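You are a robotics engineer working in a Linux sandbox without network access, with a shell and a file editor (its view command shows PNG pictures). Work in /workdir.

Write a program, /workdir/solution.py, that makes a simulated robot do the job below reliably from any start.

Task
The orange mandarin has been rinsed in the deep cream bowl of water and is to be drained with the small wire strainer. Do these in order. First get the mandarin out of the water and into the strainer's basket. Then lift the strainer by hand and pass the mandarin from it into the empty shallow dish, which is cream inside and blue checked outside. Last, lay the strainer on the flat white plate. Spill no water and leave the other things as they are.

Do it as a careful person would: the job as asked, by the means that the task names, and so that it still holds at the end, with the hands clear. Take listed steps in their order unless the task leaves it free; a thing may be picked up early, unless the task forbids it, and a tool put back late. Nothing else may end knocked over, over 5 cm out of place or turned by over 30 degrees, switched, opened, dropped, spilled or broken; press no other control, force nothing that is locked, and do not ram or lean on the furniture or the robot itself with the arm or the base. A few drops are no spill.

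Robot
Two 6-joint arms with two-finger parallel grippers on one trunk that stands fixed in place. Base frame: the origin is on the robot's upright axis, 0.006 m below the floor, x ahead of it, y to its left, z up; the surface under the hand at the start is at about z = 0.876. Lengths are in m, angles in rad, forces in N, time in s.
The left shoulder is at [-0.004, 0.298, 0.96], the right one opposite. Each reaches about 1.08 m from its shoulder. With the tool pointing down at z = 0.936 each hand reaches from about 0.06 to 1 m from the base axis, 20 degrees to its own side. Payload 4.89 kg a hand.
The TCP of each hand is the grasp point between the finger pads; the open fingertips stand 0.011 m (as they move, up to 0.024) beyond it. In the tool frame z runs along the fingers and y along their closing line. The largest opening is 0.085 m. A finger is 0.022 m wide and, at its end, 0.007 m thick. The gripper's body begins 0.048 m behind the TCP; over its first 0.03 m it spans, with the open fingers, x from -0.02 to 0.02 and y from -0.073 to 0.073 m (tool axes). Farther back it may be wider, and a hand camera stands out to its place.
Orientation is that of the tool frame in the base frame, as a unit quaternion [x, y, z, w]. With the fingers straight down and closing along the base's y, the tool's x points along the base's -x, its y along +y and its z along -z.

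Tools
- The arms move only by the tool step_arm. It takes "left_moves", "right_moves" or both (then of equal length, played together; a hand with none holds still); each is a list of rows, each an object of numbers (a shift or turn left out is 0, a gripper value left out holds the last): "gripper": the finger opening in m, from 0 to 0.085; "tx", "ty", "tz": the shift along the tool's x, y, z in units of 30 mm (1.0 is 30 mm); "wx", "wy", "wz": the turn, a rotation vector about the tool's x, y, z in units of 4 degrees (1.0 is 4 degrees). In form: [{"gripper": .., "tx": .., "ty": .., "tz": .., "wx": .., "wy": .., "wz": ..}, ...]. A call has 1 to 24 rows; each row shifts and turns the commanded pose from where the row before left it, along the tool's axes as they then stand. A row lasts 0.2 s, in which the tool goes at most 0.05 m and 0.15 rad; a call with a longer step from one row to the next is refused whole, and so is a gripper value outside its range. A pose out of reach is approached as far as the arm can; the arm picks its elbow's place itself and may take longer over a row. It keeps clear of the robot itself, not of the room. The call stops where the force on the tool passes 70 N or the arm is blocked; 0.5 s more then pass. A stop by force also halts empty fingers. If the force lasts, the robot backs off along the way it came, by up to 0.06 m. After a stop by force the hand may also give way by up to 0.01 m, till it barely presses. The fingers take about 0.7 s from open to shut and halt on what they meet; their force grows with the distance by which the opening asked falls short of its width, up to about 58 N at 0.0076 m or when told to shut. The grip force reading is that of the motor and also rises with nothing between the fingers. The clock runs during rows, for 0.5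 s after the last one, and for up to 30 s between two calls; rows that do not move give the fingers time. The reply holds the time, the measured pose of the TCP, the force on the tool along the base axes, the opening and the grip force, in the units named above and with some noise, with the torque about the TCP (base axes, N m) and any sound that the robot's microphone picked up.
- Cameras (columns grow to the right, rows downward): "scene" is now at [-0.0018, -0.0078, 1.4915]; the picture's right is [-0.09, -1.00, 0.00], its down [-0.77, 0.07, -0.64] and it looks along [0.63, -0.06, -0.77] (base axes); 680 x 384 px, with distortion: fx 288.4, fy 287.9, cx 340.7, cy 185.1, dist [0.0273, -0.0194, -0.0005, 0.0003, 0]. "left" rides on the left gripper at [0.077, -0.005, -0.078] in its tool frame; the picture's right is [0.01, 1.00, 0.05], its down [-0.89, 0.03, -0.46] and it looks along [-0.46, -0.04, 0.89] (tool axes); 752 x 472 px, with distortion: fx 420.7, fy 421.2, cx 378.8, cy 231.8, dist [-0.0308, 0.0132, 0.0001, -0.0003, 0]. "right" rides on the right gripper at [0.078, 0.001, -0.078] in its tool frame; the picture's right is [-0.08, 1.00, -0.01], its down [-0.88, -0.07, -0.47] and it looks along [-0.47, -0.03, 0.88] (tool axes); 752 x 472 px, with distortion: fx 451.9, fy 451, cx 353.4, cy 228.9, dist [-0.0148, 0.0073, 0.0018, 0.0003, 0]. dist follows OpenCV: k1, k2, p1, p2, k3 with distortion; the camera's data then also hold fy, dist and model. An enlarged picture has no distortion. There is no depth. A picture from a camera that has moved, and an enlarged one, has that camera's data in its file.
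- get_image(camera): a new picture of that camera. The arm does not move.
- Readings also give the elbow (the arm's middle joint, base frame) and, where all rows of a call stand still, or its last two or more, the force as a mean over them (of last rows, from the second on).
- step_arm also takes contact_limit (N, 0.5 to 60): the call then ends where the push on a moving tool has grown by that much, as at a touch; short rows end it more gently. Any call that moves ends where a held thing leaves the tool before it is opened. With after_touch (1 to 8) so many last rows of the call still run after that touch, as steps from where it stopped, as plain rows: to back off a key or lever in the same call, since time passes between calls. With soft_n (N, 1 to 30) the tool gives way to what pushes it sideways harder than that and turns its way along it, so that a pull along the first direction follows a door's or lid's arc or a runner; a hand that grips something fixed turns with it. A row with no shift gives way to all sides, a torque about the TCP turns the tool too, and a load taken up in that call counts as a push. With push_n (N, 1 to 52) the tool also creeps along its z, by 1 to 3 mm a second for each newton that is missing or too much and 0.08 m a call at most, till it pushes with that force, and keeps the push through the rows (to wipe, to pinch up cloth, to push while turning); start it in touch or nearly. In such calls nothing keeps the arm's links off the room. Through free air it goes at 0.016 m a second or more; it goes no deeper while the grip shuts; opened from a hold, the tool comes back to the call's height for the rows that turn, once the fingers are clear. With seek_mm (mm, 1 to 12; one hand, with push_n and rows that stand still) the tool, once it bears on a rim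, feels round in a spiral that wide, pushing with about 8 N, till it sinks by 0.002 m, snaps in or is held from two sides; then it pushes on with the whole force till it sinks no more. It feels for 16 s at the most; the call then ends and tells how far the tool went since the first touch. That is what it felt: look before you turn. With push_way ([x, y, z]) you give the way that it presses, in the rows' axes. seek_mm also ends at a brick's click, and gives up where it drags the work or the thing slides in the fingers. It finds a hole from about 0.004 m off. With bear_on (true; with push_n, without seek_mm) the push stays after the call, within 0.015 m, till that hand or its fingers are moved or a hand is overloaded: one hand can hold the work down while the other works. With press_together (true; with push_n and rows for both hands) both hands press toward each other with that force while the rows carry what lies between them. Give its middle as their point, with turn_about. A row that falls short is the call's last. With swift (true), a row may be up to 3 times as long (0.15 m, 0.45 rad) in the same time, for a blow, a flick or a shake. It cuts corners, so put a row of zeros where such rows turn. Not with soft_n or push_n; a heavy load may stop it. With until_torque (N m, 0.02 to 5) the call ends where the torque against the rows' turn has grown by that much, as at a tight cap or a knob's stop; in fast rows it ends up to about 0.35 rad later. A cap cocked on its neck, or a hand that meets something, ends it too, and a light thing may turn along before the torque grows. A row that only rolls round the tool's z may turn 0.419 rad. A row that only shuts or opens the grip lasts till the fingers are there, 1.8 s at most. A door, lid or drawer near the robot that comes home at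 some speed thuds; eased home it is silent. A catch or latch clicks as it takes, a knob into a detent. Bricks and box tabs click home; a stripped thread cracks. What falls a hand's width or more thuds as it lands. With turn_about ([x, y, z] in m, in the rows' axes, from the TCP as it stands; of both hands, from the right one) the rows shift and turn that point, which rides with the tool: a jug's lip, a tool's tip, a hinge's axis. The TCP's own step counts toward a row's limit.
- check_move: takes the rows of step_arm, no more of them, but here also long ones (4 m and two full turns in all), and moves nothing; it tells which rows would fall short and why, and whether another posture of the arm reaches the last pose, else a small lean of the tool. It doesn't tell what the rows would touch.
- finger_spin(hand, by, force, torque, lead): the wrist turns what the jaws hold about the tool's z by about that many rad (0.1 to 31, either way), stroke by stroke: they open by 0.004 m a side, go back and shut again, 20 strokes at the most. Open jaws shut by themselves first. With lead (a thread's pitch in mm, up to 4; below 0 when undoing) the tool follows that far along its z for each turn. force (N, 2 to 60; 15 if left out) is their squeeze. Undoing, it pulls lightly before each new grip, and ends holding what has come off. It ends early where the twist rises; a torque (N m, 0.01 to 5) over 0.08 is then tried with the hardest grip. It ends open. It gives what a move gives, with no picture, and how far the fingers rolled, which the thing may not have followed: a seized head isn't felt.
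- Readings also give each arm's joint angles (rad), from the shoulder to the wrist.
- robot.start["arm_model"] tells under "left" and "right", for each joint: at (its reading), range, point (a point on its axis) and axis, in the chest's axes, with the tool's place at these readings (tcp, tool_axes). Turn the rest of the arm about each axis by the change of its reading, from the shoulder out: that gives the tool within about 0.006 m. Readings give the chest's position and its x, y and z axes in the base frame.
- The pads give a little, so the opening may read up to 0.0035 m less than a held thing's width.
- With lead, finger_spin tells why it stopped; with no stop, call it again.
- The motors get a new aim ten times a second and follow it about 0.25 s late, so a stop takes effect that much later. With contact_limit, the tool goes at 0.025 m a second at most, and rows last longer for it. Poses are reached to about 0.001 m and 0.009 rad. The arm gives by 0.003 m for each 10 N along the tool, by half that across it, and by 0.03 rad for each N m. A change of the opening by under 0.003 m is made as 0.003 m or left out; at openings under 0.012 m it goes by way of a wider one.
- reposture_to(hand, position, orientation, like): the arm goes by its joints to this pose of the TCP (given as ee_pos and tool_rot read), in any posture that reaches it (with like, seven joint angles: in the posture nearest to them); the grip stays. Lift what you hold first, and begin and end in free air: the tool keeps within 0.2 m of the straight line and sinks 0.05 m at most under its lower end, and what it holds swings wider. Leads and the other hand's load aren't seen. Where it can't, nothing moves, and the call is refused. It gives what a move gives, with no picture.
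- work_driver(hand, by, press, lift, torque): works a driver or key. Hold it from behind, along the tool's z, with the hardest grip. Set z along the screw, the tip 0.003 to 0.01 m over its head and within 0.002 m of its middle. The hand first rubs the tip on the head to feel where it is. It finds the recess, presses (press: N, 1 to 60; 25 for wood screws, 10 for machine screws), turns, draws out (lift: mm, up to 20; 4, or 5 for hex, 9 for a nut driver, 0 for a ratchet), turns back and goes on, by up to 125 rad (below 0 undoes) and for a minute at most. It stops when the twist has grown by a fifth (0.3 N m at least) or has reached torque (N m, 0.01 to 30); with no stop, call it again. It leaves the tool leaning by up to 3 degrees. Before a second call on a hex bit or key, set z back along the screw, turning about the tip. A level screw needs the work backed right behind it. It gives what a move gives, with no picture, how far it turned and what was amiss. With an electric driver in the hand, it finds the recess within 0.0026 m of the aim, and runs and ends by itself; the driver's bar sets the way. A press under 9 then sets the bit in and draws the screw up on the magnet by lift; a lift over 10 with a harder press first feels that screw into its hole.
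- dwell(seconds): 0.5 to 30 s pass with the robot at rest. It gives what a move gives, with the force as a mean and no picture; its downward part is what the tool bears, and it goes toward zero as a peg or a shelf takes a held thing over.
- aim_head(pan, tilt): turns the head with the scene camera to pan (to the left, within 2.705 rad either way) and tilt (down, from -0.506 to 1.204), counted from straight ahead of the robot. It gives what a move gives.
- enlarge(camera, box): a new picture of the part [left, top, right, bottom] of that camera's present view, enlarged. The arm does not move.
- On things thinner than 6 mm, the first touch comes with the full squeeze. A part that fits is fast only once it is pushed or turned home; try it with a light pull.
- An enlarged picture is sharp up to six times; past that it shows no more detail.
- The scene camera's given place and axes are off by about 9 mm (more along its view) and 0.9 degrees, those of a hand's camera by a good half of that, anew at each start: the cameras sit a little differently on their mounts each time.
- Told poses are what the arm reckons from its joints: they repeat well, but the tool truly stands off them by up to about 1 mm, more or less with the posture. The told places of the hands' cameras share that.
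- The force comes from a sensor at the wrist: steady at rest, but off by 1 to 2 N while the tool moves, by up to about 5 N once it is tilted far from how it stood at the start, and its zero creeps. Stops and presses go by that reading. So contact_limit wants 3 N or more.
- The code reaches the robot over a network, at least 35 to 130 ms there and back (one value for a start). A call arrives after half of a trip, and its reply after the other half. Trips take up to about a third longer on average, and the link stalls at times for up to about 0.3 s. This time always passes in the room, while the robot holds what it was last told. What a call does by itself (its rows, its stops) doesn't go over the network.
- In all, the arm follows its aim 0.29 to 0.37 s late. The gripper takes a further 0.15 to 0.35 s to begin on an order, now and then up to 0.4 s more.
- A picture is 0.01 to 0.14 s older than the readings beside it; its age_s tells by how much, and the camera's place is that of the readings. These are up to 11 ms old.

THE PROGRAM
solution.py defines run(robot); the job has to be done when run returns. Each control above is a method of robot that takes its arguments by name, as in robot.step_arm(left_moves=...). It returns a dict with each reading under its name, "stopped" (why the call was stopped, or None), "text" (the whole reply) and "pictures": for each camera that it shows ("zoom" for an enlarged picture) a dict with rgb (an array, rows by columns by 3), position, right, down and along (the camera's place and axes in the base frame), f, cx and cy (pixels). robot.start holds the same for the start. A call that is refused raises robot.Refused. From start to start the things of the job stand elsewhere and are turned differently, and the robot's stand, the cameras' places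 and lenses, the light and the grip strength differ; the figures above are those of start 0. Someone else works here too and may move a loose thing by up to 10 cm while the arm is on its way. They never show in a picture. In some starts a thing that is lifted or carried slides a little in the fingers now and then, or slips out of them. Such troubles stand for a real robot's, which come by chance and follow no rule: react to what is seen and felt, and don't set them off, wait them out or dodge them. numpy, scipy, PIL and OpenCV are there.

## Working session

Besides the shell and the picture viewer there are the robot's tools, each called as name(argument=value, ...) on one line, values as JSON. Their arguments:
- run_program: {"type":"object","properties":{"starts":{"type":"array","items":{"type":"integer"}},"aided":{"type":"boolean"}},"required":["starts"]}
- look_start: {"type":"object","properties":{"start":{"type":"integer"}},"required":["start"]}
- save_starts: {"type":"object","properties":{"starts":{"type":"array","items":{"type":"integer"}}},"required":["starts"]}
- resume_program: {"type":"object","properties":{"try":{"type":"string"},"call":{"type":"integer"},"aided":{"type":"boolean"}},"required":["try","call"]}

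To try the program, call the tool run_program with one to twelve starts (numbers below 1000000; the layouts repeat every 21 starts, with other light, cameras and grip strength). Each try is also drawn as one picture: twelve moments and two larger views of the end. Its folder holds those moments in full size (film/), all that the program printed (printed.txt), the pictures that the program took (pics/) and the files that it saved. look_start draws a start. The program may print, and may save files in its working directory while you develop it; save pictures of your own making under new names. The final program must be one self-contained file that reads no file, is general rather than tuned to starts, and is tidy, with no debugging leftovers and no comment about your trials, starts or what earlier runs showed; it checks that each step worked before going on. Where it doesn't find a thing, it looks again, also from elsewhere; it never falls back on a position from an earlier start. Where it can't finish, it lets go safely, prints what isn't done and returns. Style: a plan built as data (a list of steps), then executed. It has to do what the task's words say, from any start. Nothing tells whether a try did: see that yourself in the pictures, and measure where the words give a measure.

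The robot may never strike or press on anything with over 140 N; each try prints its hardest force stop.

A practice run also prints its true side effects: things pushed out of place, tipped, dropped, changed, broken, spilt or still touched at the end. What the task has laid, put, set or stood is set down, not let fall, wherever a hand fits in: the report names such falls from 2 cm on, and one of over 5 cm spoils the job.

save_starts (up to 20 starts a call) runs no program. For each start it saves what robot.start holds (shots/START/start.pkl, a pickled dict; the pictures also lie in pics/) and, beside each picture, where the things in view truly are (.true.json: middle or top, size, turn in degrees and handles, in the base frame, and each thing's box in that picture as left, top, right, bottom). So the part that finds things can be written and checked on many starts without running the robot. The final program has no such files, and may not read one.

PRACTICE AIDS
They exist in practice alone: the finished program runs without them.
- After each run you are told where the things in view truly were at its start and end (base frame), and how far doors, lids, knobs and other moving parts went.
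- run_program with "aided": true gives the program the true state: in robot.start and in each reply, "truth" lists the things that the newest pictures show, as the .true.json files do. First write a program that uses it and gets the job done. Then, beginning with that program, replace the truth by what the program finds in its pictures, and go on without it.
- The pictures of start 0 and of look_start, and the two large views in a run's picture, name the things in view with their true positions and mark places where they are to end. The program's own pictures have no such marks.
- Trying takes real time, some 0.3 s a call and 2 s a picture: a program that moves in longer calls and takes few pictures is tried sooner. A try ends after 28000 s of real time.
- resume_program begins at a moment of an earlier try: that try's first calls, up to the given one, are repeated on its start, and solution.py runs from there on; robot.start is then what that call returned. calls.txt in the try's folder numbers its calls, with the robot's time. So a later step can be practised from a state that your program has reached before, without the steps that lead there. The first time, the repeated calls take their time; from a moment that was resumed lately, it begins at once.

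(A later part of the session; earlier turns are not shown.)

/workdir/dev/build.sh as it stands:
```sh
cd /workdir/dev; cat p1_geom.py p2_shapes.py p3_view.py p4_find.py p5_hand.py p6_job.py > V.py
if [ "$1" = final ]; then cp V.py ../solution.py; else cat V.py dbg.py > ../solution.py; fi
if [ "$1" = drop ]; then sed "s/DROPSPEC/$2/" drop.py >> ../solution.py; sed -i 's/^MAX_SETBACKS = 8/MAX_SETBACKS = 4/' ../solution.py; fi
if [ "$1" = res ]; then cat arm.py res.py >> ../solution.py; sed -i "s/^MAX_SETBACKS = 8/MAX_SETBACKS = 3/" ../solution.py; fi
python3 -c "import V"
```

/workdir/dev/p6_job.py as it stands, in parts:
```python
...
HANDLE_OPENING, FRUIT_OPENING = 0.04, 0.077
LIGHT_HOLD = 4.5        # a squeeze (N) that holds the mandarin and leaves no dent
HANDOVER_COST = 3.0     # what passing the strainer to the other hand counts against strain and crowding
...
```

```bash
cd /workdir/dev; cat p1_geom.py p2_shapes.py p3_view.py
```

```text
"""Drain a mandarin: bowl of water -> strainer -> dish, then lay the strainer on the plate.

Things are found by fitting their outlines to the pictures, first from the head and then from a hand just before
it acts; heights are found by touch. PLAN, at the end, lists the steps, each with the check that it worked.
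"""
import itertools
from collections import namedtuple

import cv2
import numpy as np
from scipy import ndimage
from scipy.optimize import least_squares
from scipy.spatial.transform import Rotation

X, Y, Z = np.eye(3)
UNMOVED = np.eye(4)
DEG = np.pi / 180
HANDS = ("left", "right")


# ---------------------------------------------------------------- geometry
# Poses are 4 x 4 matrices; lengths are in m and angles in rad.

def unit(v):
    return v / (np.linalg.norm(v, axis=-1, keepdims=True) + 1e-12)


def wrap(angle):
    return (angle + np.pi) % (2 * np.pi) - np.pi


def make_pose(position=(0, 0, 0), rotation=None):
    pose = np.eye(4)
    pose[:3, 3] = position
    if rotation is not None:
        pose[:3, :3] = rotation
    return pose


def shift(x=0.0, y=0.0, z=0.0):
    return make_pose((x, y, z))


def turn(rotvec):
    return make_pose(rotation=cv2.Rodrigues(np.asarray(rotvec, float))[0])


def inverse(pose):
    back = pose[:3, :3].T
    return make_pose(-back @ pose[:3, 3], back)


def place(pose):
    return pose[:3, 3]


def heading(pose):
    return np.arctan2(pose[1, 0], pose[0, 0])


def transform(pose, points):
    return np.asarray(points) @ pose[:3, :3].T + pose[:3, 3]


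def turn_between(a, b):
    """Rotation vector from pose a to pose b, in the axes of a."""
    return Rotation.from_matrix(a[:3, :3].T @ b[:3, :3]).as_rotvec()


def apart(a, b):
    """Horizontal distance between two points."""
    return float(np.hypot(a[0] - b[0], a[1] - b[1]))


# ---------------------------------------------------------------- shapes
# An outline is an array of short strokes (n x 2 x 3) in the thing's own frame.

def polyline(corners, spacing):
    strokes = []
    for a, b in zip(corners, corners[1:]):
        n = max(1, round(np.linalg.norm(np.subtract(b, a)) / spacing))
        points = np.linspace(a, b, n + 1)
        strokes += zip(points, points[1:])
    return np.array(strokes)


def circle(radius, n=48):
    angles = np.linspace(0, 2 * np.pi, n + 1)
    return polyline(radius * np.stack([np.cos(angles), np.sin(angles), 0 * angles], 1), 1.0)


def mirrored(*parts):
    half = np.concatenate(parts)
    return np.concatenate([half, half * [1, -1, 1]])


OPEN_FINGERS = mirrored(*(polyline(edge, spacing) for edge, spacing in (
    ([(-0.006, 0.0427, 0.0104), (0.006, 0.0427, 0.0104)], 0.002),
    ([(-0.011, 0.0427, 0.005), (-0.011, 0.0427, -0.016)], 0.003),
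    ([(0.010, 0.0432, 0.0084), (0.010, 0.0488, 0.0084)], 0.0007),
    ([(0.011, 0.0493, 0.006), (0.011, 0.0493, -0.020)], 0.003),
    ([(0.011, 0.0442, 0.006), (0.011, 0.0442, -0.020)], 0.005),
    ([(0.011, 0.0427, 0.006), (0.011, 0.0427, -0.020)], 0.005))))

# The strainer's frame lies in the middle of its rim: z out of the basket, the handle along -x.
BASKET_RADIUS = 0.0337
STRAINER_HANDLE = mirrored(polyline([(-0.037, 0.0097, -0.0015), (-0.056, 0.0061, -0.0015), (-0.134, 0.008, -0.0005),
                                     (-0.1405, 0.0057, -0.0005), (-0.143, 0, -0.0005)], 0.005))
STRAINER_EAR = mirrored(polyline([(0.037, 0.0073, -0.003), (0.0435, 0.0067, -0.003), (0.0465, 0.004, -0.003),
                                  (0.0465, 0, -0.003)], 0.005))
HANDLE_FLANKS = np.array(list(itertools.product(np.arange(-0.15, -0.07, 0.008), (-0.027, -0.021, 0.021, 0.027), [0])))
STRAINER = np.concatenate([circle(BASKET_RADIUS, 36), STRAINER_HANDLE, STRAINER_EAR])
STRAINER_CLOSE_UP = np.concatenate([circle(BASKET_RADIUS - 0.002, 36), circle(BASKET_RADIUS + 0.002, 36),
                                    STRAINER_HANDLE, STRAINER_EAR])
BASKET_BODY = np.concatenate([circle(radius, 12)[:, 0] - depth * Z for radius, depth in (
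    (0.036, -0.002), (0.036, 0.004), (0.030, 0.018), (0.025, 0.028), (0.016, 0.035), (0.004, 0.037))])
STRAINER_BODY = np.concatenate([BASKET_BODY, STRAINER_HANDLE[::2, 1] - 0.001 * Z, STRAINER_EAR[:, 1] - 0.001 * Z])
STRAINER_MIDDLE = np.array([-0.045, 0, 0])
GRIP_POINT = np.array([-0.072, 0, -0.001])
# Where the basket would swing to if the handle turned between the pads.
BASKET_DROOP = np.concatenate([transform(turn(angle * DEG * Y), BASKET_BODY - GRIP_POINT) + GRIP_POINT
                               for angle in (30, 60)])
HANDLE_SLOPE = 14 * DEG
STRAINER_LYING = shift(z=0.038) @ turn(-HANDLE_SLOPE * Y)

Vessel = namedtuple("Vessel", "radius height floor")
VESSELS = {"bowl": Vessel(0.0747, 0.066, 0.008),
           "dish": Vessel(0.066, 0.030, 0.004),
           "plate": Vessel(0.095, 0.020, 0.006)}
FRUIT_RADIUS, FRUIT_HALF_HEIGHT = 0.031, 0.023
FRUIT_SEAT = np.array([0, 0, 0.011])
FRUIT_BODY = np.concatenate([circle(0.03, 8)[:, 0], circle(0.018, 8)[:, 0] - FRUIT_HALF_HEIGHT * Z])


def fingertip_reach(opening):
    """How far the fingertips stand beyond the TCP."""
    return float(np.interp(opening, (0.018, 0.04, 0.06, 0.075, 0.085), (0.024, 0.0224, 0.019, 0.015, 0.011)))


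def hand_parts(opening):
    """Corner points, in the tool's frame, of each finger, each linkage, the palm and the camera."""
    def slab(x, y, z):
        return list(itertools.product(x, y, [z]))

    half, tip, pad = opening / 2, fingertip_reach(opening), (-0.011, 0.011)
    finger = np.array(slab(pad, (half, half + 0.008), tip) + slab(pad, (half, half + 0.015), tip - 0.02)
                      + slab(pad, (half, half + 0.015), tip - 0.04))
    link = np.array(slab(pad, (half, half + 0.03), tip - 0.042)
                    + slab((-0.02, 0.02), (half, 0.06 + 0.3 * half), -0.045))
    palm = np.concatenate([circle(0.043, 6)[:, 0] + depth * Z for depth in (-0.075, -0.14)])
    camera = np.array([corner for z in (-0.07, -0.11) for corner in slab((0.06, 0.11), (-0.022, 0.022), z)])
    return [finger, finger * [1, -1, 1], link, link * [1, -1, 1], palm, camera]


# ---------------------------------------------------------------- pictures

def paint_hull(image, pixels, value, margin):
    hull = cv2.convexHull(np.clip(pixels, -5000, 5000).astype(np.int32).reshape(-1, 1, 2))
    cv2.fillConvexPoly(image, hull, value)
    cv2.polylines(image, [hull], True, value, 2 * int(margin) + 1)


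class View:
    """A picture with its camera, whose told pose is corrected by a motion in the base frame."""

    def __init__(self, picture, correction=UNMOVED):
        self.rgb = np.asarray(picture["rgb"], np.float32)
        axes = Rotation.from_matrix(np.array([picture[k] for k in ("right", "down", "along")]).T)
        self.camera = correction @ make_pose(picture["position"], axes.as_matrix())
        self.focal = np.array([picture["f"], picture.get("fy", picture["f"])])
        self.centre = np.array([picture["cx"], picture["cy"]])
        self.dist = np.array(picture.get("dist", np.zeros(5)), float)
        tone = cv2.GaussianBlur(np.log(self.rgb + 0.3 * np.median(self.rgb) + 5), (0, 0), 0.9)
        gx, gy = cv2.Sobel(tone, -1, 1, 0), cv2.Sobel(tone, -1, 0, 1)
        power = (gx * gx + gy * gy).sum(2) + 1e-9
        # Edge contrast in units of the picture's grain, and edge direction as a doubled angle.
        self.contrast = np.sqrt(power) / max(float(np.sqrt(np.median(power))), 0.02)
        self.edginess = self.contrast ** 2 / (self.contrast ** 2 + 12)
        self.direction = np.dstack([(gx * gx - gy * gy).sum(2), 2 * (gx * gy).sum(2)]) / power[..., None]
        self.colour = self.white_balanced()
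        red, green, blue = np.moveaxis(self.colour, 2, 0)
        self.hue = (green - blue) / np.maximum(red - blue, 0.01)
        orange = (blue < 0.47 * red) & (self.hue > 0.17) & (self.hue < 0.72) & (red > 0.25)
        self.orange = cv2.morphologyEx(orange.astype(np.uint8), cv2.MORPH_OPEN, np.ones((3, 3)))
        self.clear = np.pad(np.ones(np.subtract(orange.shape, 6), np.uint8), 3)

    def white_balanced(self):
        """The picture, scaled so that its usual pale colour is (1, 1, 1)."""
        smooth = cv2.GaussianBlur(self.rgb, (0, 0), 1.0) + 1
        some = smooth.reshape(-1, 3)[::7]
        pale = (some.min(1) > 0.55 * some.max(1)) & (some.mean(1) > 0.5 * some.mean())
        return smooth / np.median(some[pale] if pale.any() else some, 0)

    def project(self, points):
        local = transform(inverse(self.camera), points)
        depth = np.maximum(local[..., 2], 1e-3)
        x, y = local[..., 0] / depth, local[..., 1] / depth
        k1, k2, p1, p2, k3 = self.dist
        r2 = np.minimum(x * x + y * y, 2.5)
        gain = 1 + r2 * (k1 + r2 * (k2 + r2 * k3))
        return np.stack([x * gain + 2 * p1 * x * y + p2 * (r2 + 2 * x * x),
                         y * gain + 2 * p2 * x * y + p1 * (r2 + 2 * y * y)], -1) * self.focal + self.centre

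    def rays(self, pixels):
        bent = ((np.asarray(pixels, float) - self.centre) / self.focal).reshape(-1, 1, 2)
        flat = cv2.undistortPoints(bent, np.eye(3), self.dist)[:, 0]
        return unit(np.column_stack([flat, np.ones(len(flat))])) @ self.camera[:3, :3].T

    def pixels_per_metre(self, point):
        return self.focal[0] / max(transform(inverse(self.camera), point)[2], 0.05)

    def hide(self, pixels):
        """Mark the hull of these pixels as covered by something near."""
        paint_hull(self.clear, pixels, 0, 2)

    def shows(self, pixels):
        return self.sample(self.clear, pixels) > 0

    @staticmethod
    def sample(image, pixels):
        """Values of an image at pixels (... x n x 2); zero outside the picture."""
        grid = pixels.reshape(-1, pixels.shape[-2], 2).astype(np.float32)
        values = [cv2.remap(image, grid[i:i + 30000], None, cv2.INTER_LINEAR) for i in range(0, len(grid), 30000)]
        return np.concatenate(values).reshape(pixels.shape[:-1] + image.shape[2:])

    def edges(self, blur, levelled):
        """Field of oriented edges; levelled, every clear edge counts the same."""
        weight = self.edginess if levelled else self.contrast
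        return cv2.GaussianBlur(self.direction * weight[..., None], (0, 0), max(blur, 0.3))

    def mean_at(self, image, points):
        """Mean of an image where these points (... x n x 3) show in it."""
        return self.sample(image, self.project(points)).mean(-1)

    def strokes(self, outline):
        """Middles and normals, in the picture, of an outline's strokes."""
        ends = self.project(outline)
        along = unit(ends[..., 1, :] - ends[..., 0, :])
        return ends.mean(-2), along[..., ::-1] * [1, -1]

    def response(self, field, pixels, normals):
        value = self.sample(field, pixels)
        nx, ny = normals[..., 0], normals[..., 1]
        return value[..., 0] * (nx * nx - ny * ny) + value[..., 1] * 2 * nx * ny


Fit = namedtuple("Fit", "pose scale support")


def fit_outline(view, outline, guess, spread, reach=0.006, width=0.001):
    """Pull an outline onto the picture's edges.

    spread tells how far the guess may be off: shift (3) and turn (3) in its own axes, and scale.
    The result's support is the share of the visible strokes that then lie on an edge.
    """
    spread = np.array(spread, float)
    zoom = view.pixels_per_metre(place(guess))
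    field = view.edges(width * zoom, levelled=False)
    slack = max(1.0, 0.8 * width * zoom)

    def posed(x):
        d = x * spread
        return guess @ shift(*d[:3]) @ turn(d[3:6]), 1 + d[6]

    def strokes(x):
        pose, scale = posed(x)
        return view.strokes(transform(pose, outline * scale))

    def nearest_edges(x, span):
        middles, normals = strokes(x)
        offsets = np.linspace(-1, 1, 41) * max(span * zoom, 3 * slack)
        profile = view.response(field, middles[:, None] + offsets[:, None] * normals[:, None], normals[:, None])
        crest = (profile[:, 1:-1] >= profile[:, :-2]) & (profile[:, 1:-1] > profile[:, 2:])
        profile = np.maximum(profile[:, 1:-1] * crest, 0)
        best = (np.sqrt(profile) * np.exp(-(offsets[1:-1] / offsets[-1]) ** 2)).argmax(1)
        weight = np.clip((profile[np.arange(len(best)), best] - 1.0) / 2.0, 0, 1) * view.shows(middles)
        return middles, normals, offsets[best + 1], weight

    x = np.zeros(7)
    for span in (reach, reach * 0.6, reach * 0.35, reach * 0.2):
        middles, normals, gaps, weight = nearest_edges(x, span)

        def misfit(trial):
            miss = (((strokes(trial)[0] - middles) * normals).sum(1) - gaps) / max(slack, 0.25 * span * zoom)
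            return np.concatenate([weight * np.sign(miss) * np.sqrt(np.log1p(4 * miss * miss)), trial])

        x = least_squares(misfit, x, max_nfev=15).x
    middles, _, gaps, weight = nearest_edges(x, 0.0)
    shown = max(view.shows(middles).sum(), len(outline) / 4)
    return Fit(*posed(x), float((weight * (np.abs(gaps) < 1.6 * slack)).sum() / shown))


def mounting_error(view, tool):
    """Correction of a hand camera's told pose, in the tool's frame, from where it sees the open fingers."""
    field, across = view.edges(2.0, levelled=True), np.arange(-0.016, 0.0161, 0.001)
    guesses = []
    for depth in np.arange(-0.03, 0.0301, 0.002):
        shifts = np.array(list(itertools.product(across, across, [depth]))) @ (inverse(tool) @ view.camera)[:3, :3].T
        scores = view.response(field, *view.strokes(transform(tool, OPEN_FINGERS + shifts[:, None, None]))).mean(1)
        guesses.append((scores.max(), tuple(shifts[scores.argmax()])))
    spread = (0.005,) * 3 + (0.3 * DEG,) * 3 + (0,)
    fits = [fit_outline(view, OPEN_FINGERS, tool @ shift(*guess), spread, 0.0015, 0.0001)
            for _, guess in sorted(guesses)[-3:]]
    fit = max(fits, key=lambda fit: fit.support)
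    return inverse(fit.pose) @ tool, fit.support
```

```bash
cd /workdir/dev; cat p4_find.py; cat dbg.py
```

```text
# ---------------------------------------------------------------- finding things

WORK_AREA = ((0.24, 1.06), (-0.66, 0.72))
LYING_SPREAD = (0.01, 0.01, 0.002, 0.08, 0.12, 0.1, 0.01)
FALLEN_SPREAD = (0.02, 0.02, 0.02, 0.15, 0.2, 0.1, 0)
RIM_SPREAD = (0.01, 0.01, 0, 0, 0, 0, 0.015)
GOOD_SUPPORT = 0.6
LOOSE_PARTS = (("strainer", np.concatenate([BASKET_BODY, STRAINER_EAR[:, 0]])), ("strainer", STRAINER_HANDLE[:, 0]),
               ("mandarin", np.concatenate([FRUIT_BODY, -FRUIT_BODY])))


def plane_grid(region, level, step):
    xs, ys = np.meshgrid(*(np.arange(low, high, step) for low, high in region), indexing="ij")
    return np.stack([xs, ys, np.full(xs.shape, level)], -1)


def around(point, radius):
    return [(value - radius, value + radius) for value in point[:2]]


def match(view, field, outlines):
    """Mean edge response of placed outlines (... x n x 2 x 3) over their visible strokes."""
    middles, normals = view.strokes(outlines)
    shown = view.shows(middles)
    return (view.response(field, middles, normals) * shown).sum(-1) / np.maximum(shown.sum(-1), 0.6 * shown.shape[-1])


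def best_places(view, region, level, count, rate, step=0.004):
    """The places on the plane z = level that rate(places, edge field) likes best, the best first."""
    grid = plane_grid(region, level, step)
    shown = ndimage.binary_dilation(view.shows(view.project(grid)), iterations=12)
    if not shown.any():
        return []
    cells = grid[shown]
    field = view.edges(0.7 * step * view.pixels_per_metre(cells.mean(0)), levelled=True)
    scores = np.zeros(shown.shape)
    scores[shown] = np.concatenate([rate(chunk, field) for chunk in np.array_split(cells, len(cells) // 2000 + 1)])
    peaks = (scores == ndimage.maximum_filter(scores, 5)) & (scores > 0.05)
    return grid[peaks][np.argsort(-scores[peaks])[:count]]


def best_fit(fits):
    sound = [fit for fit in fits if fit.support > GOOD_SUPPORT and abs(fit.scale - 1) < 0.07]
    return max(sound, key=lambda fit: fit.support, default=None)


def strainer_hints(view, region, level):
    """Rough poses at which the strainer may lie, each with a score, the best first.

    It shows as a tangle of fine edges, or the mandarin, within a ring that has a thin handle, on plain ground.
    """
    def turned(shape, n):
        return np.array([transform(turn(2 * np.pi * k / n * Z) @ STRAINER_LYING, shape) for k in range(n)])

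    def basket_likeness(points, field):
        rim = match(view, field, points[:, None, None, None] + turned(circle(BASKET_RADIUS, 14), 4)).max(1)
        inside, outside = (points[:, None] + circle(radius, 16)[:, 0] + 0.025 * Z for radius in (0.02, 0.06))
        return rim + 3 * view.mean_at(tangle, inside) + view.mean_at(plain, outside) - 1

    blur = 0.004 * view.pixels_per_metre([*np.mean(region, 1), level])
    tangle = cv2.GaussianBlur(view.edginess, (0, 0), blur) - np.linalg.norm(view.edges(blur, levelled=True), axis=2)
    tangle, plain = np.minimum(tangle + view.orange, 0.3), (1 - view.edginess) * view.clear
    wires, flanks = turned(STRAINER_HANDLE, 120), turned(HANDLE_FLANKS, 120)
    hints = []
    for point in best_places(view, region, level, 12, basket_likeness):
        field = view.edges(0.0025 * view.pixels_per_metre(point), levelled=True)
        scores = match(view, field, wires + point) + 2 * view.mean_at(plain, flanks + point)
        pose = shift(*point) @ turn(2 * np.pi * scores.argmax() / len(scores) * Z) @ STRAINER_LYING
        hints.append((scores.max() + basket_likeness(point[None], field)[0], pose))
    return sorted(hints, key=lambda hint: -hint[0])


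def find_strainer(view, region, level, guess, fallen):
    """Fit of the strainer near the guess, or else in the region; None if it isn't seen."""
    def fitted(pose, spread):
        fit = fit_outline(view, STRAINER, pose, spread)
        crowding = view.mean_at(view.edginess * view.clear, transform(fit.pose, HANDLE_FLANKS))
        return fit._replace(support=fit.support - max(0, crowding - 0.25))

    def settled(pose):
        """It lies on the counter unless it has fallen and another height and tilt fit clearly better."""
        flat = shift(*place(pose)[:2], level) @ turn(heading(pose) * Z)
        lying = fitted(flat @ STRAINER_LYING, LYING_SPREAD)
        other = best_fit([fitted(start, FALLEN_SPREAD) for start in (pose, flat, lying.pose) if fallen])
        return other if other and other.support > lying.support + 0.08 else lying

    fits = [] if guess is None else [settled(guess)]
    for rise in (0, 0.05) if fallen else (0,):
        if not best_fit([fit for fit in fits if fit.support > 0.75]):
            fits += [fit for fit in (settled(pose) for _, pose in strainer_hints(view, region, level + rise)[:3])
                     if view.mean_at(view.clear, transform(fit.pose, STRAINER[:, 0])) > 0.5]
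    return best_fit(fits)


def is_pale_inside(view, vessel, rim):
    """Whether the inside of a rim is pale, and no darker than the counter round it."""
    def brightness(radii, depth):
        rings = np.concatenate([circle(r * vessel.radius)[:, 0] for r in radii])
        pixels = view.project(transform(rim, rings - depth * Z))
        return np.log(view.sample(view.colour, pixels)[view.shows(pixels)]).mean(1)

    inside, outside = brightness((0.45, 0.6, 0.75, 0.88), 0), brightness((1.3, 1.5, 1.7), vessel.height)
    return min(len(inside), len(outside)) >= 8 and np.median(inside) > max(np.median(outside) - 0.08, -0.1)


def find_vessel(view, name, region, level, guess, others):
    """Fit of a vessel's rim near the guess, or else in the region, but not at the others' places; or None."""
    def fitted(point):
        return fit_outline(view, circle(vessel.radius), shift(*point[:2], top), RIM_SPREAD, width=0.0012)

    def rim_likeness(points, field):
        return match(view, field, points[:, None, None] + circle(vessel.radius, 30))

    def encloses(fit, pose):
        return pose is not None and apart(place(fit.pose), place(pose)) < vessel.radius

    vessel = VESSELS[name]
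    top = level + vessel.height
    fits = [] if guess is None else [fitted(place(guess))]
    if any(fit.support > 0.8 for fit in fits) and best_fit(fits):
        return best_fit(fits)
    fits += map(fitted, best_places(view, region, top, 4, rim_likeness))
    return best_fit([fit for fit in fits if not any(encloses(fit, other) for other in others)
                     and (name == "bowl" or encloses(fit, guess) or is_pale_inside(view, vessel, fit.pose))])


class Sighting(namedtuple("Sighting", "origin ray sine hull")):
    """The cone under which a camera sees a round orange thing; sine is that of its half angle."""

    def at_height(self, z):
        return self.origin + self.ray * (z - self.origin[2]) / min(self.ray[2], -0.05)

    def radius_at(self, point):
        return self.sine * np.linalg.norm(point - self.origin)


def orange_sightings(view):
    sightings = []
    for contour in cv2.findContours(view.orange, cv2.RETR_EXTERNAL, cv2.CHAIN_APPROX_NONE)[0]:
        if cv2.contourArea(contour) < 120:
            continue
        filled = cv2.fillConvexPoly(np.zeros_like(view.orange), cv2.convexHull(contour), 1)
        peel = (filled & view.orange) > 0
        hull = cv2.findContours(filled, cv2.RETR_EXTERNAL, cv2.CHAIN_APPROX_NONE)[0][0][:, 0]
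        free = view.shows(hull)
        if peel.sum() < 0.55 * filled.sum() or not 0.24 < np.median(view.hue[peel]) < 0.64 or free.mean() < 0.25:
            continue
        rays = view.rays(hull[free])
        axis = np.linalg.lstsq(rays, np.ones(len(rays)), rcond=None)[0]
        sine = np.sqrt(max(1 - 1 / (axis @ axis), 1e-9))
        if np.linalg.norm(np.cross(rays, unit(axis)), axis=1).std() < 0.14 * sine:
            sightings.append(Sighting(place(view.camera), unit(axis), sine, hull))
    return sightings


def find_mandarin(view, level):
    """Sighting of an orange thing as large as the mandarin, were its middle at that level; or None."""
    def misfit(sighting):
        point = sighting.at_height(level)
        inside = all(low < value < high for value, (low, high) in zip(point, WORK_AREA))
        return abs(sighting.radius_at(point) / (0.935 * FRUIT_RADIUS) - 1) if inside else 1

    return min((s for s in orange_sightings(view) if misfit(s) < 0.22), key=misfit, default=None)


def find_held_strainer(view, guess):
    """Pose of a strainer between flat pads, where it can only pitch and slide; None if it can't be told."""
    def slid(pitch, slide):
        return pivot @ turn(pitch * Y) @ shift(slide)

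    pivot, lever, outline = guess @ shift(*GRIP_POINT), FRUIT_SEAT - GRIP_POINT, STRAINER_CLOSE_UP - GRIP_POINT
    for sighting in orange_sightings(view):
        # A mandarin in the basket hides the rim, but shows as well where the basket is.
        fruit = transform(inverse(pivot), sighting.origin + sighting.ray * FRUIT_RADIUS / sighting.sine)
        pitch = np.arctan2(lever[2], lever[0]) - np.arctan2(fruit[2], fruit[0])
        slide = np.linalg.norm(fruit) - np.linalg.norm(lever)
        if abs(pitch) < 55 * DEG and abs(slide) < 0.02 and abs(fruit[1]) < 0.01:
            return slid(pitch, slide) @ shift(*-GRIP_POINT)
    poses = [slid(pitch * DEG, slide) for pitch in range(-42, 79, 3) for slide in np.arange(-0.02, 0.021, 0.002)]
    field = view.edges(0.0008 * view.pixels_per_metre(place(pivot)), levelled=True)
    best = poses[match(view, field, np.array([transform(pose, outline) for pose in poses])).argmax()]
    fit = best_fit([fit_outline(view, outline, best, (0.004, 0.001, 0.002, 0.03, 0.08, 0.03, 0.003), 0.003, 0.0006)])
    return fit.pose @ shift(*-GRIP_POINT) if fit else None


class Clutter:
    """Where the counter was seen to be bare, and how high things may stand elsewhere."""

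    STEP = 0.005
    UNKNOWN = 0.10

    def __init__(self):
        self.cells = plane_grid(WORK_AREA, 0.0, self.STEP)
        self.bare = np.zeros(self.cells.shape[:2], bool)

    def add(self, view, level, things):
        """Note the large, smooth, counter-coloured stretches of a picture, and those under the things to be lifted."""
        tint = np.log(view.colour)
        pale = (tint.mean(2) > -0.9) & (np.ptp(tint, axis=2) < 0.4)
        plain = np.float32(pale & (view.contrast < 3.5) & (view.clear > 0))
        for name, part in LOOSE_PARTS:
            if name in things:
                margin = 0.016 * view.pixels_per_metre(place(things[name])) + 3
                paint_hull(plain, view.project(transform(things[name], part)), 1, margin)
        plain = cv2.blur(plain, (5, 5))
        sheet = ndimage.binary_opening(view.sample(plain, view.project(self.cells + level * Z)) > 0.9, iterations=3)
        labels = ndimage.label(sheet)[0]
        areas = np.bincount(labels[sheet], minlength=1) * self.STEP ** 2
        self.bare |= sheet & (areas > max(0.012, areas.max() / 4))[labels]

    def heights(self, things):
        """Heights over the counter: zero where it is bare, below zero in front of its edge."""
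        # A narrow smooth patch may as well be the side of a pale mug.
        disc = cv2.getStructuringElement(cv2.MORPH_ELLIPSE, (13, 13))
        bare = cv2.morphologyEx(np.uint8(self.bare), cv2.MORPH_OPEN, disc) > 0
        heights, counter = np.where(bare, 0.0, self.UNKNOWN), np.zeros(bare.shape, np.uint8)
        if bare.any():
            paint_hull(counter, np.argwhere(bare)[:, ::-1], 1, 0)
            heights[(counter.cumsum(0) < np.where(bare, 3, 12)) & counter.any(0)] = -1
        for margin, name in itertools.product((0.035, 0.008), ("plate", "dish", "bowl")):
            if name in things:
                within = self.distances(place(things[name])) < VESSELS[name].radius + margin
                heights[within & ((heights > 0) | (margin < 0.01))] = VESSELS[name].height
        if "mandarin" in things:
            heights[self.distances(place(things["mandarin"])) < FRUIT_RADIUS] = 2 * FRUIT_RADIUS + 0.01
        return heights

    def room(self, heights):
        """Distance of each cell from whatever isn't bare counter."""
        return ndimage.distance_transform_edt(np.pad(heights == 0, 1))[1:-1, 1:-1] * self.STEP

    def distances(self, point):
        return np.linalg.norm(self.cells[..., :2] - point[:2], axis=-1)

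    def lookup(self, heights, points):
        index = np.round((points[..., :2] - self.cells[0, 0, :2]) / self.STEP).astype(int)
        index = np.clip(index, 0, np.subtract(heights.shape, 1))
        return heights[index[..., 0], index[..., 1]]

    def harm(self, heights, points):
        """How bad a fall from each of these points would be: onto bare counter, onto things, or past the edge."""
        top = self.lookup(heights, points)
        return 1.0 * (top > 0) + 4.0 * (top < 0)

    def risk(self, heights, points):
        """How much these points (z from the counter) crowd what stands there; unknown things may be tall."""
        top = self.lookup(heights, points)
        touching = (top > 0) * np.clip((top + 0.01 - points[:, 2]) / 0.02, 0, 1)
        looming = (top == self.UNKNOWN) * np.clip((0.3 - points[:, 2]) / 0.2, 0, 1)
        return float(touching.sum() + 0.1 * looming.sum())




# ======== development logging
import builtins as _b, pickle as _pk, time as _tm, traceback as _tb
_log = open("log.txt", "w"); _T = {}; _O = {}; _maps = []; _pics = []; _short = []
_KEYS = {"mandarin": "mandarin", "tea strainer": "strainer", "checked dish": "dish", "side plate": "plate", "cereal bowl": "bowl"}
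def print(*a):
    _b.print(*a, file=_log, flush=True)
    s = " ".join(map(str, a))
    if not s.startswith((" ", "step")): _short.append(s.replace("Setback: ", "")[:62])
def _f(v, k=1e3): return "[" + " ".join("%.1f" % (x * k) for x in v) + "]"
_call = Link.call
def _c(self, control, **kw):
    r = _call(self, control, **kw); self.n = getattr(self, "n", 0) + 1
    for t in r.get("truth") or []:
        n = _KEYS.get(t["name"])
        if not n and t.get("size") and t.get("centre"):
            same = [k for k in _O if k[0] == t["name"] and apart(_O[k]["centre"], t["centre"]) < 0.095]
            if not same: _O[(t["name"], len(_O))] = t
            else:
                k = min(same, key=lambda k: apart(_O[k]["centre"], t["centre"]))
                if apart(_O[k]["centre"], t["centre"]) > 0.003: print("MOVED", t["name"], _f(np.subtract(t["centre"], _O[k]["centre"]))); _O[k] = t
        if n:
            o = _T.get(n)
            if o is None or np.abs(np.subtract(o["centre"], t["centre"])).max() > 0.0015 or abs(o["tilt"] - t["tilt"]) > 1:
                print("      truth", n, t["centre"], "yaw", t["yaw"], "tilt", t["tilt"])
            _T[n] = t
    if control == "step_arm":
        h = "left" if "left_moves" in kw else "right"
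        print("    #%d t%.0f %s rows %d" % (self.n, r["t"], h, len(kw[h + "_moves"])), r[h + "_ee_pos"], "w", r[h + "_grip_width"], r[h + "_grasp_force"], "F", r[h + "_force"], "q6", r[h + "_joint angles"][-1], (r["stopped"] or "")[:90], *[l for l in r["text"].split("\n") if "sound" in l or "heard" in l or "thud" in l])
    for p in (r.get("pictures") or {}).values():
        _pics.append(dict(p, n=self.n, cam=kw.get("camera"), read={k: v for k, v in self.readings.items() if k not in ("pictures", "truth", "arm_model")}, T=dict(_T)))
        print("    #%d pic %d %s" % (self.n, len(_pics) - 1, kw.get("camera")))
    return r
Link.call = _c
_bf = best_fit; _last = [None]
def best_fit(fits):
    _last[0] = [(round(f.support, 2), round(float(f.scale), 2)) for f in fits]; return _bf(fits)
_spot = Job.spot
def _s(self, view, name, *a, **k):
    _last[0] = None; ok = _spot(self, view, name, *a, **k); e = ""
    if ok:
        P = self.things[name]; c = transform(P, [-0.0475, 0, -0.0035]) if name == "strainer" else place(P)
        e = _f(c) + (" err " + _f(c - _T[name]["centre"]) if name in _T else "")
        if name == "strainer": e += " ypr " + _f(Rotation.from_matrix(P[:3, :3]).as_euler("ZYX"), 1 / DEG)
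        if name == "mandarin": e += " in %s" % (self.mandarin_in,)
    print("  spot", name, ok, e, _last[0]); return ok
Job.spot = _s
def _wrapgrip(fn):
    def w(self, view):
        _last[0] = None; r = fn(self, view); L = self.hand.load; P = self.hand.tool @ L.pose
        c = transform(P, [-0.0475, 0, -0.0035]) if L.name == "strainer" else place(P)
        print("  grip", L.name, _f(place(L.pose)), _f(Rotation.from_matrix((turn(np.pi * X) @ L.pose)[:3, :3]).as_euler("YZX"), 1 / DEG) if L.name == "strainer" else "", "err " + _f(c - _T[L.name]["centre"]) if L.name in _T else "", _last[0]); return r
    return w
Job.check_fruit_grip = _wrapgrip(Job.check_fruit_grip); Job.measure_strainer_grip = _wrapgrip(Job.measure_strainer_grip)
_ch = cheapest
def cheapest(options, what):
    o = _ch(options, what); print("  choose", what, o.hand.side, "%.2f" % o.cost, "of", sum(np.isfinite(x.cost) for x in options)); return o
_cross = Job.cross
def _cr(self, hand, goal):
    if not hand.load: return _cross(self, hand, goal)
    mv = hand.move
    def m(way, pace, **k):
        P = np.array([transform(p, hand.hull()) for p in way]); low = P[..., 2].min(1) - self.level; gaps = []
        for t in list(_O.values()) + [_T[n] for n in ("bowl", "dish", "plate") if n in _T]:
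            c, s = t["centre"], t["size"]
            if max(s[:2]) < 0.3: gaps.append((round(1e3 * np.hypot((np.hypot(P[..., 0] - c[0], P[..., 1] - c[1]) - max(s[:2]) / 2).clip(0), (P[..., 2] - c[2] - s[2] / 2).clip(0)).min()), t["name"]))
        print("  carry", hand.load.name, "low", " ".join("%.0f" % (v * 100) for v in low[::3]), sorted(gaps)[:3])
        _maps.append(dict(h=self.clutter.heights(self.things), P=P, O=list(_O.values()), low=low))
        return mv(way, pace, **k)
    hand.move = m
    try: return _cross(self, hand, goal)
    finally: del hand.move
Job.cross = _cr
_run = run
def run(robot):
    t0 = _tm.process_time()
    try: _run(robot)
    except Exception: print("CRASH", _tb.format_exc()); _b.print(_tb.format_exc()[-600:])
    finally:
        for p in _pics: p["rgb"] = cv2.imencode(".png", np.ascontiguousarray(p["rgb"]))[1]
        _pk.dump(_maps, open("maps.pkl", "wb"))
        _pk.dump(_pics, open("pics.pkl", "wb")); _b.print(" | ".join(_short)[-700:], "| cpu %.0f pics %d" % (_tm.process_time() - t0, len(_pics)))
```

```bash
cd /workdir/dev; sed -i 's/^LIGHT_HOLD = 4.5 /LIGHT_HOLD = 4.0 /' p6_job.py; grep -n LIGHT_HOLD p6_job.py; bash build.sh; mkdir -p bak58; cp p?_*.py bak58/; tail -3 ../solution.py | cut -c1-150
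```

```text
8:LIGHT_HOLD = 4.0        # a squeeze (N) that holds the mandarin and leaves no dent
521:        if not hand.pinch(2 * FRUIT_RADIUS, LIGHT_HOLD):
        for p in _pics: p["rgb"] = cv2.imencode(".png", np.ascontiguousarray(p["rgb"]))[1]
        _pk.dump(_maps, open("maps.pkl", "wb"))
        _pk.dump(_pics, open("pics.pkl", "wb")); _b.print(" | ".join(_short)[-700:], "| cpu %.0f pics %d" % (_tm.process_time() - t0, len(_pics)))
```

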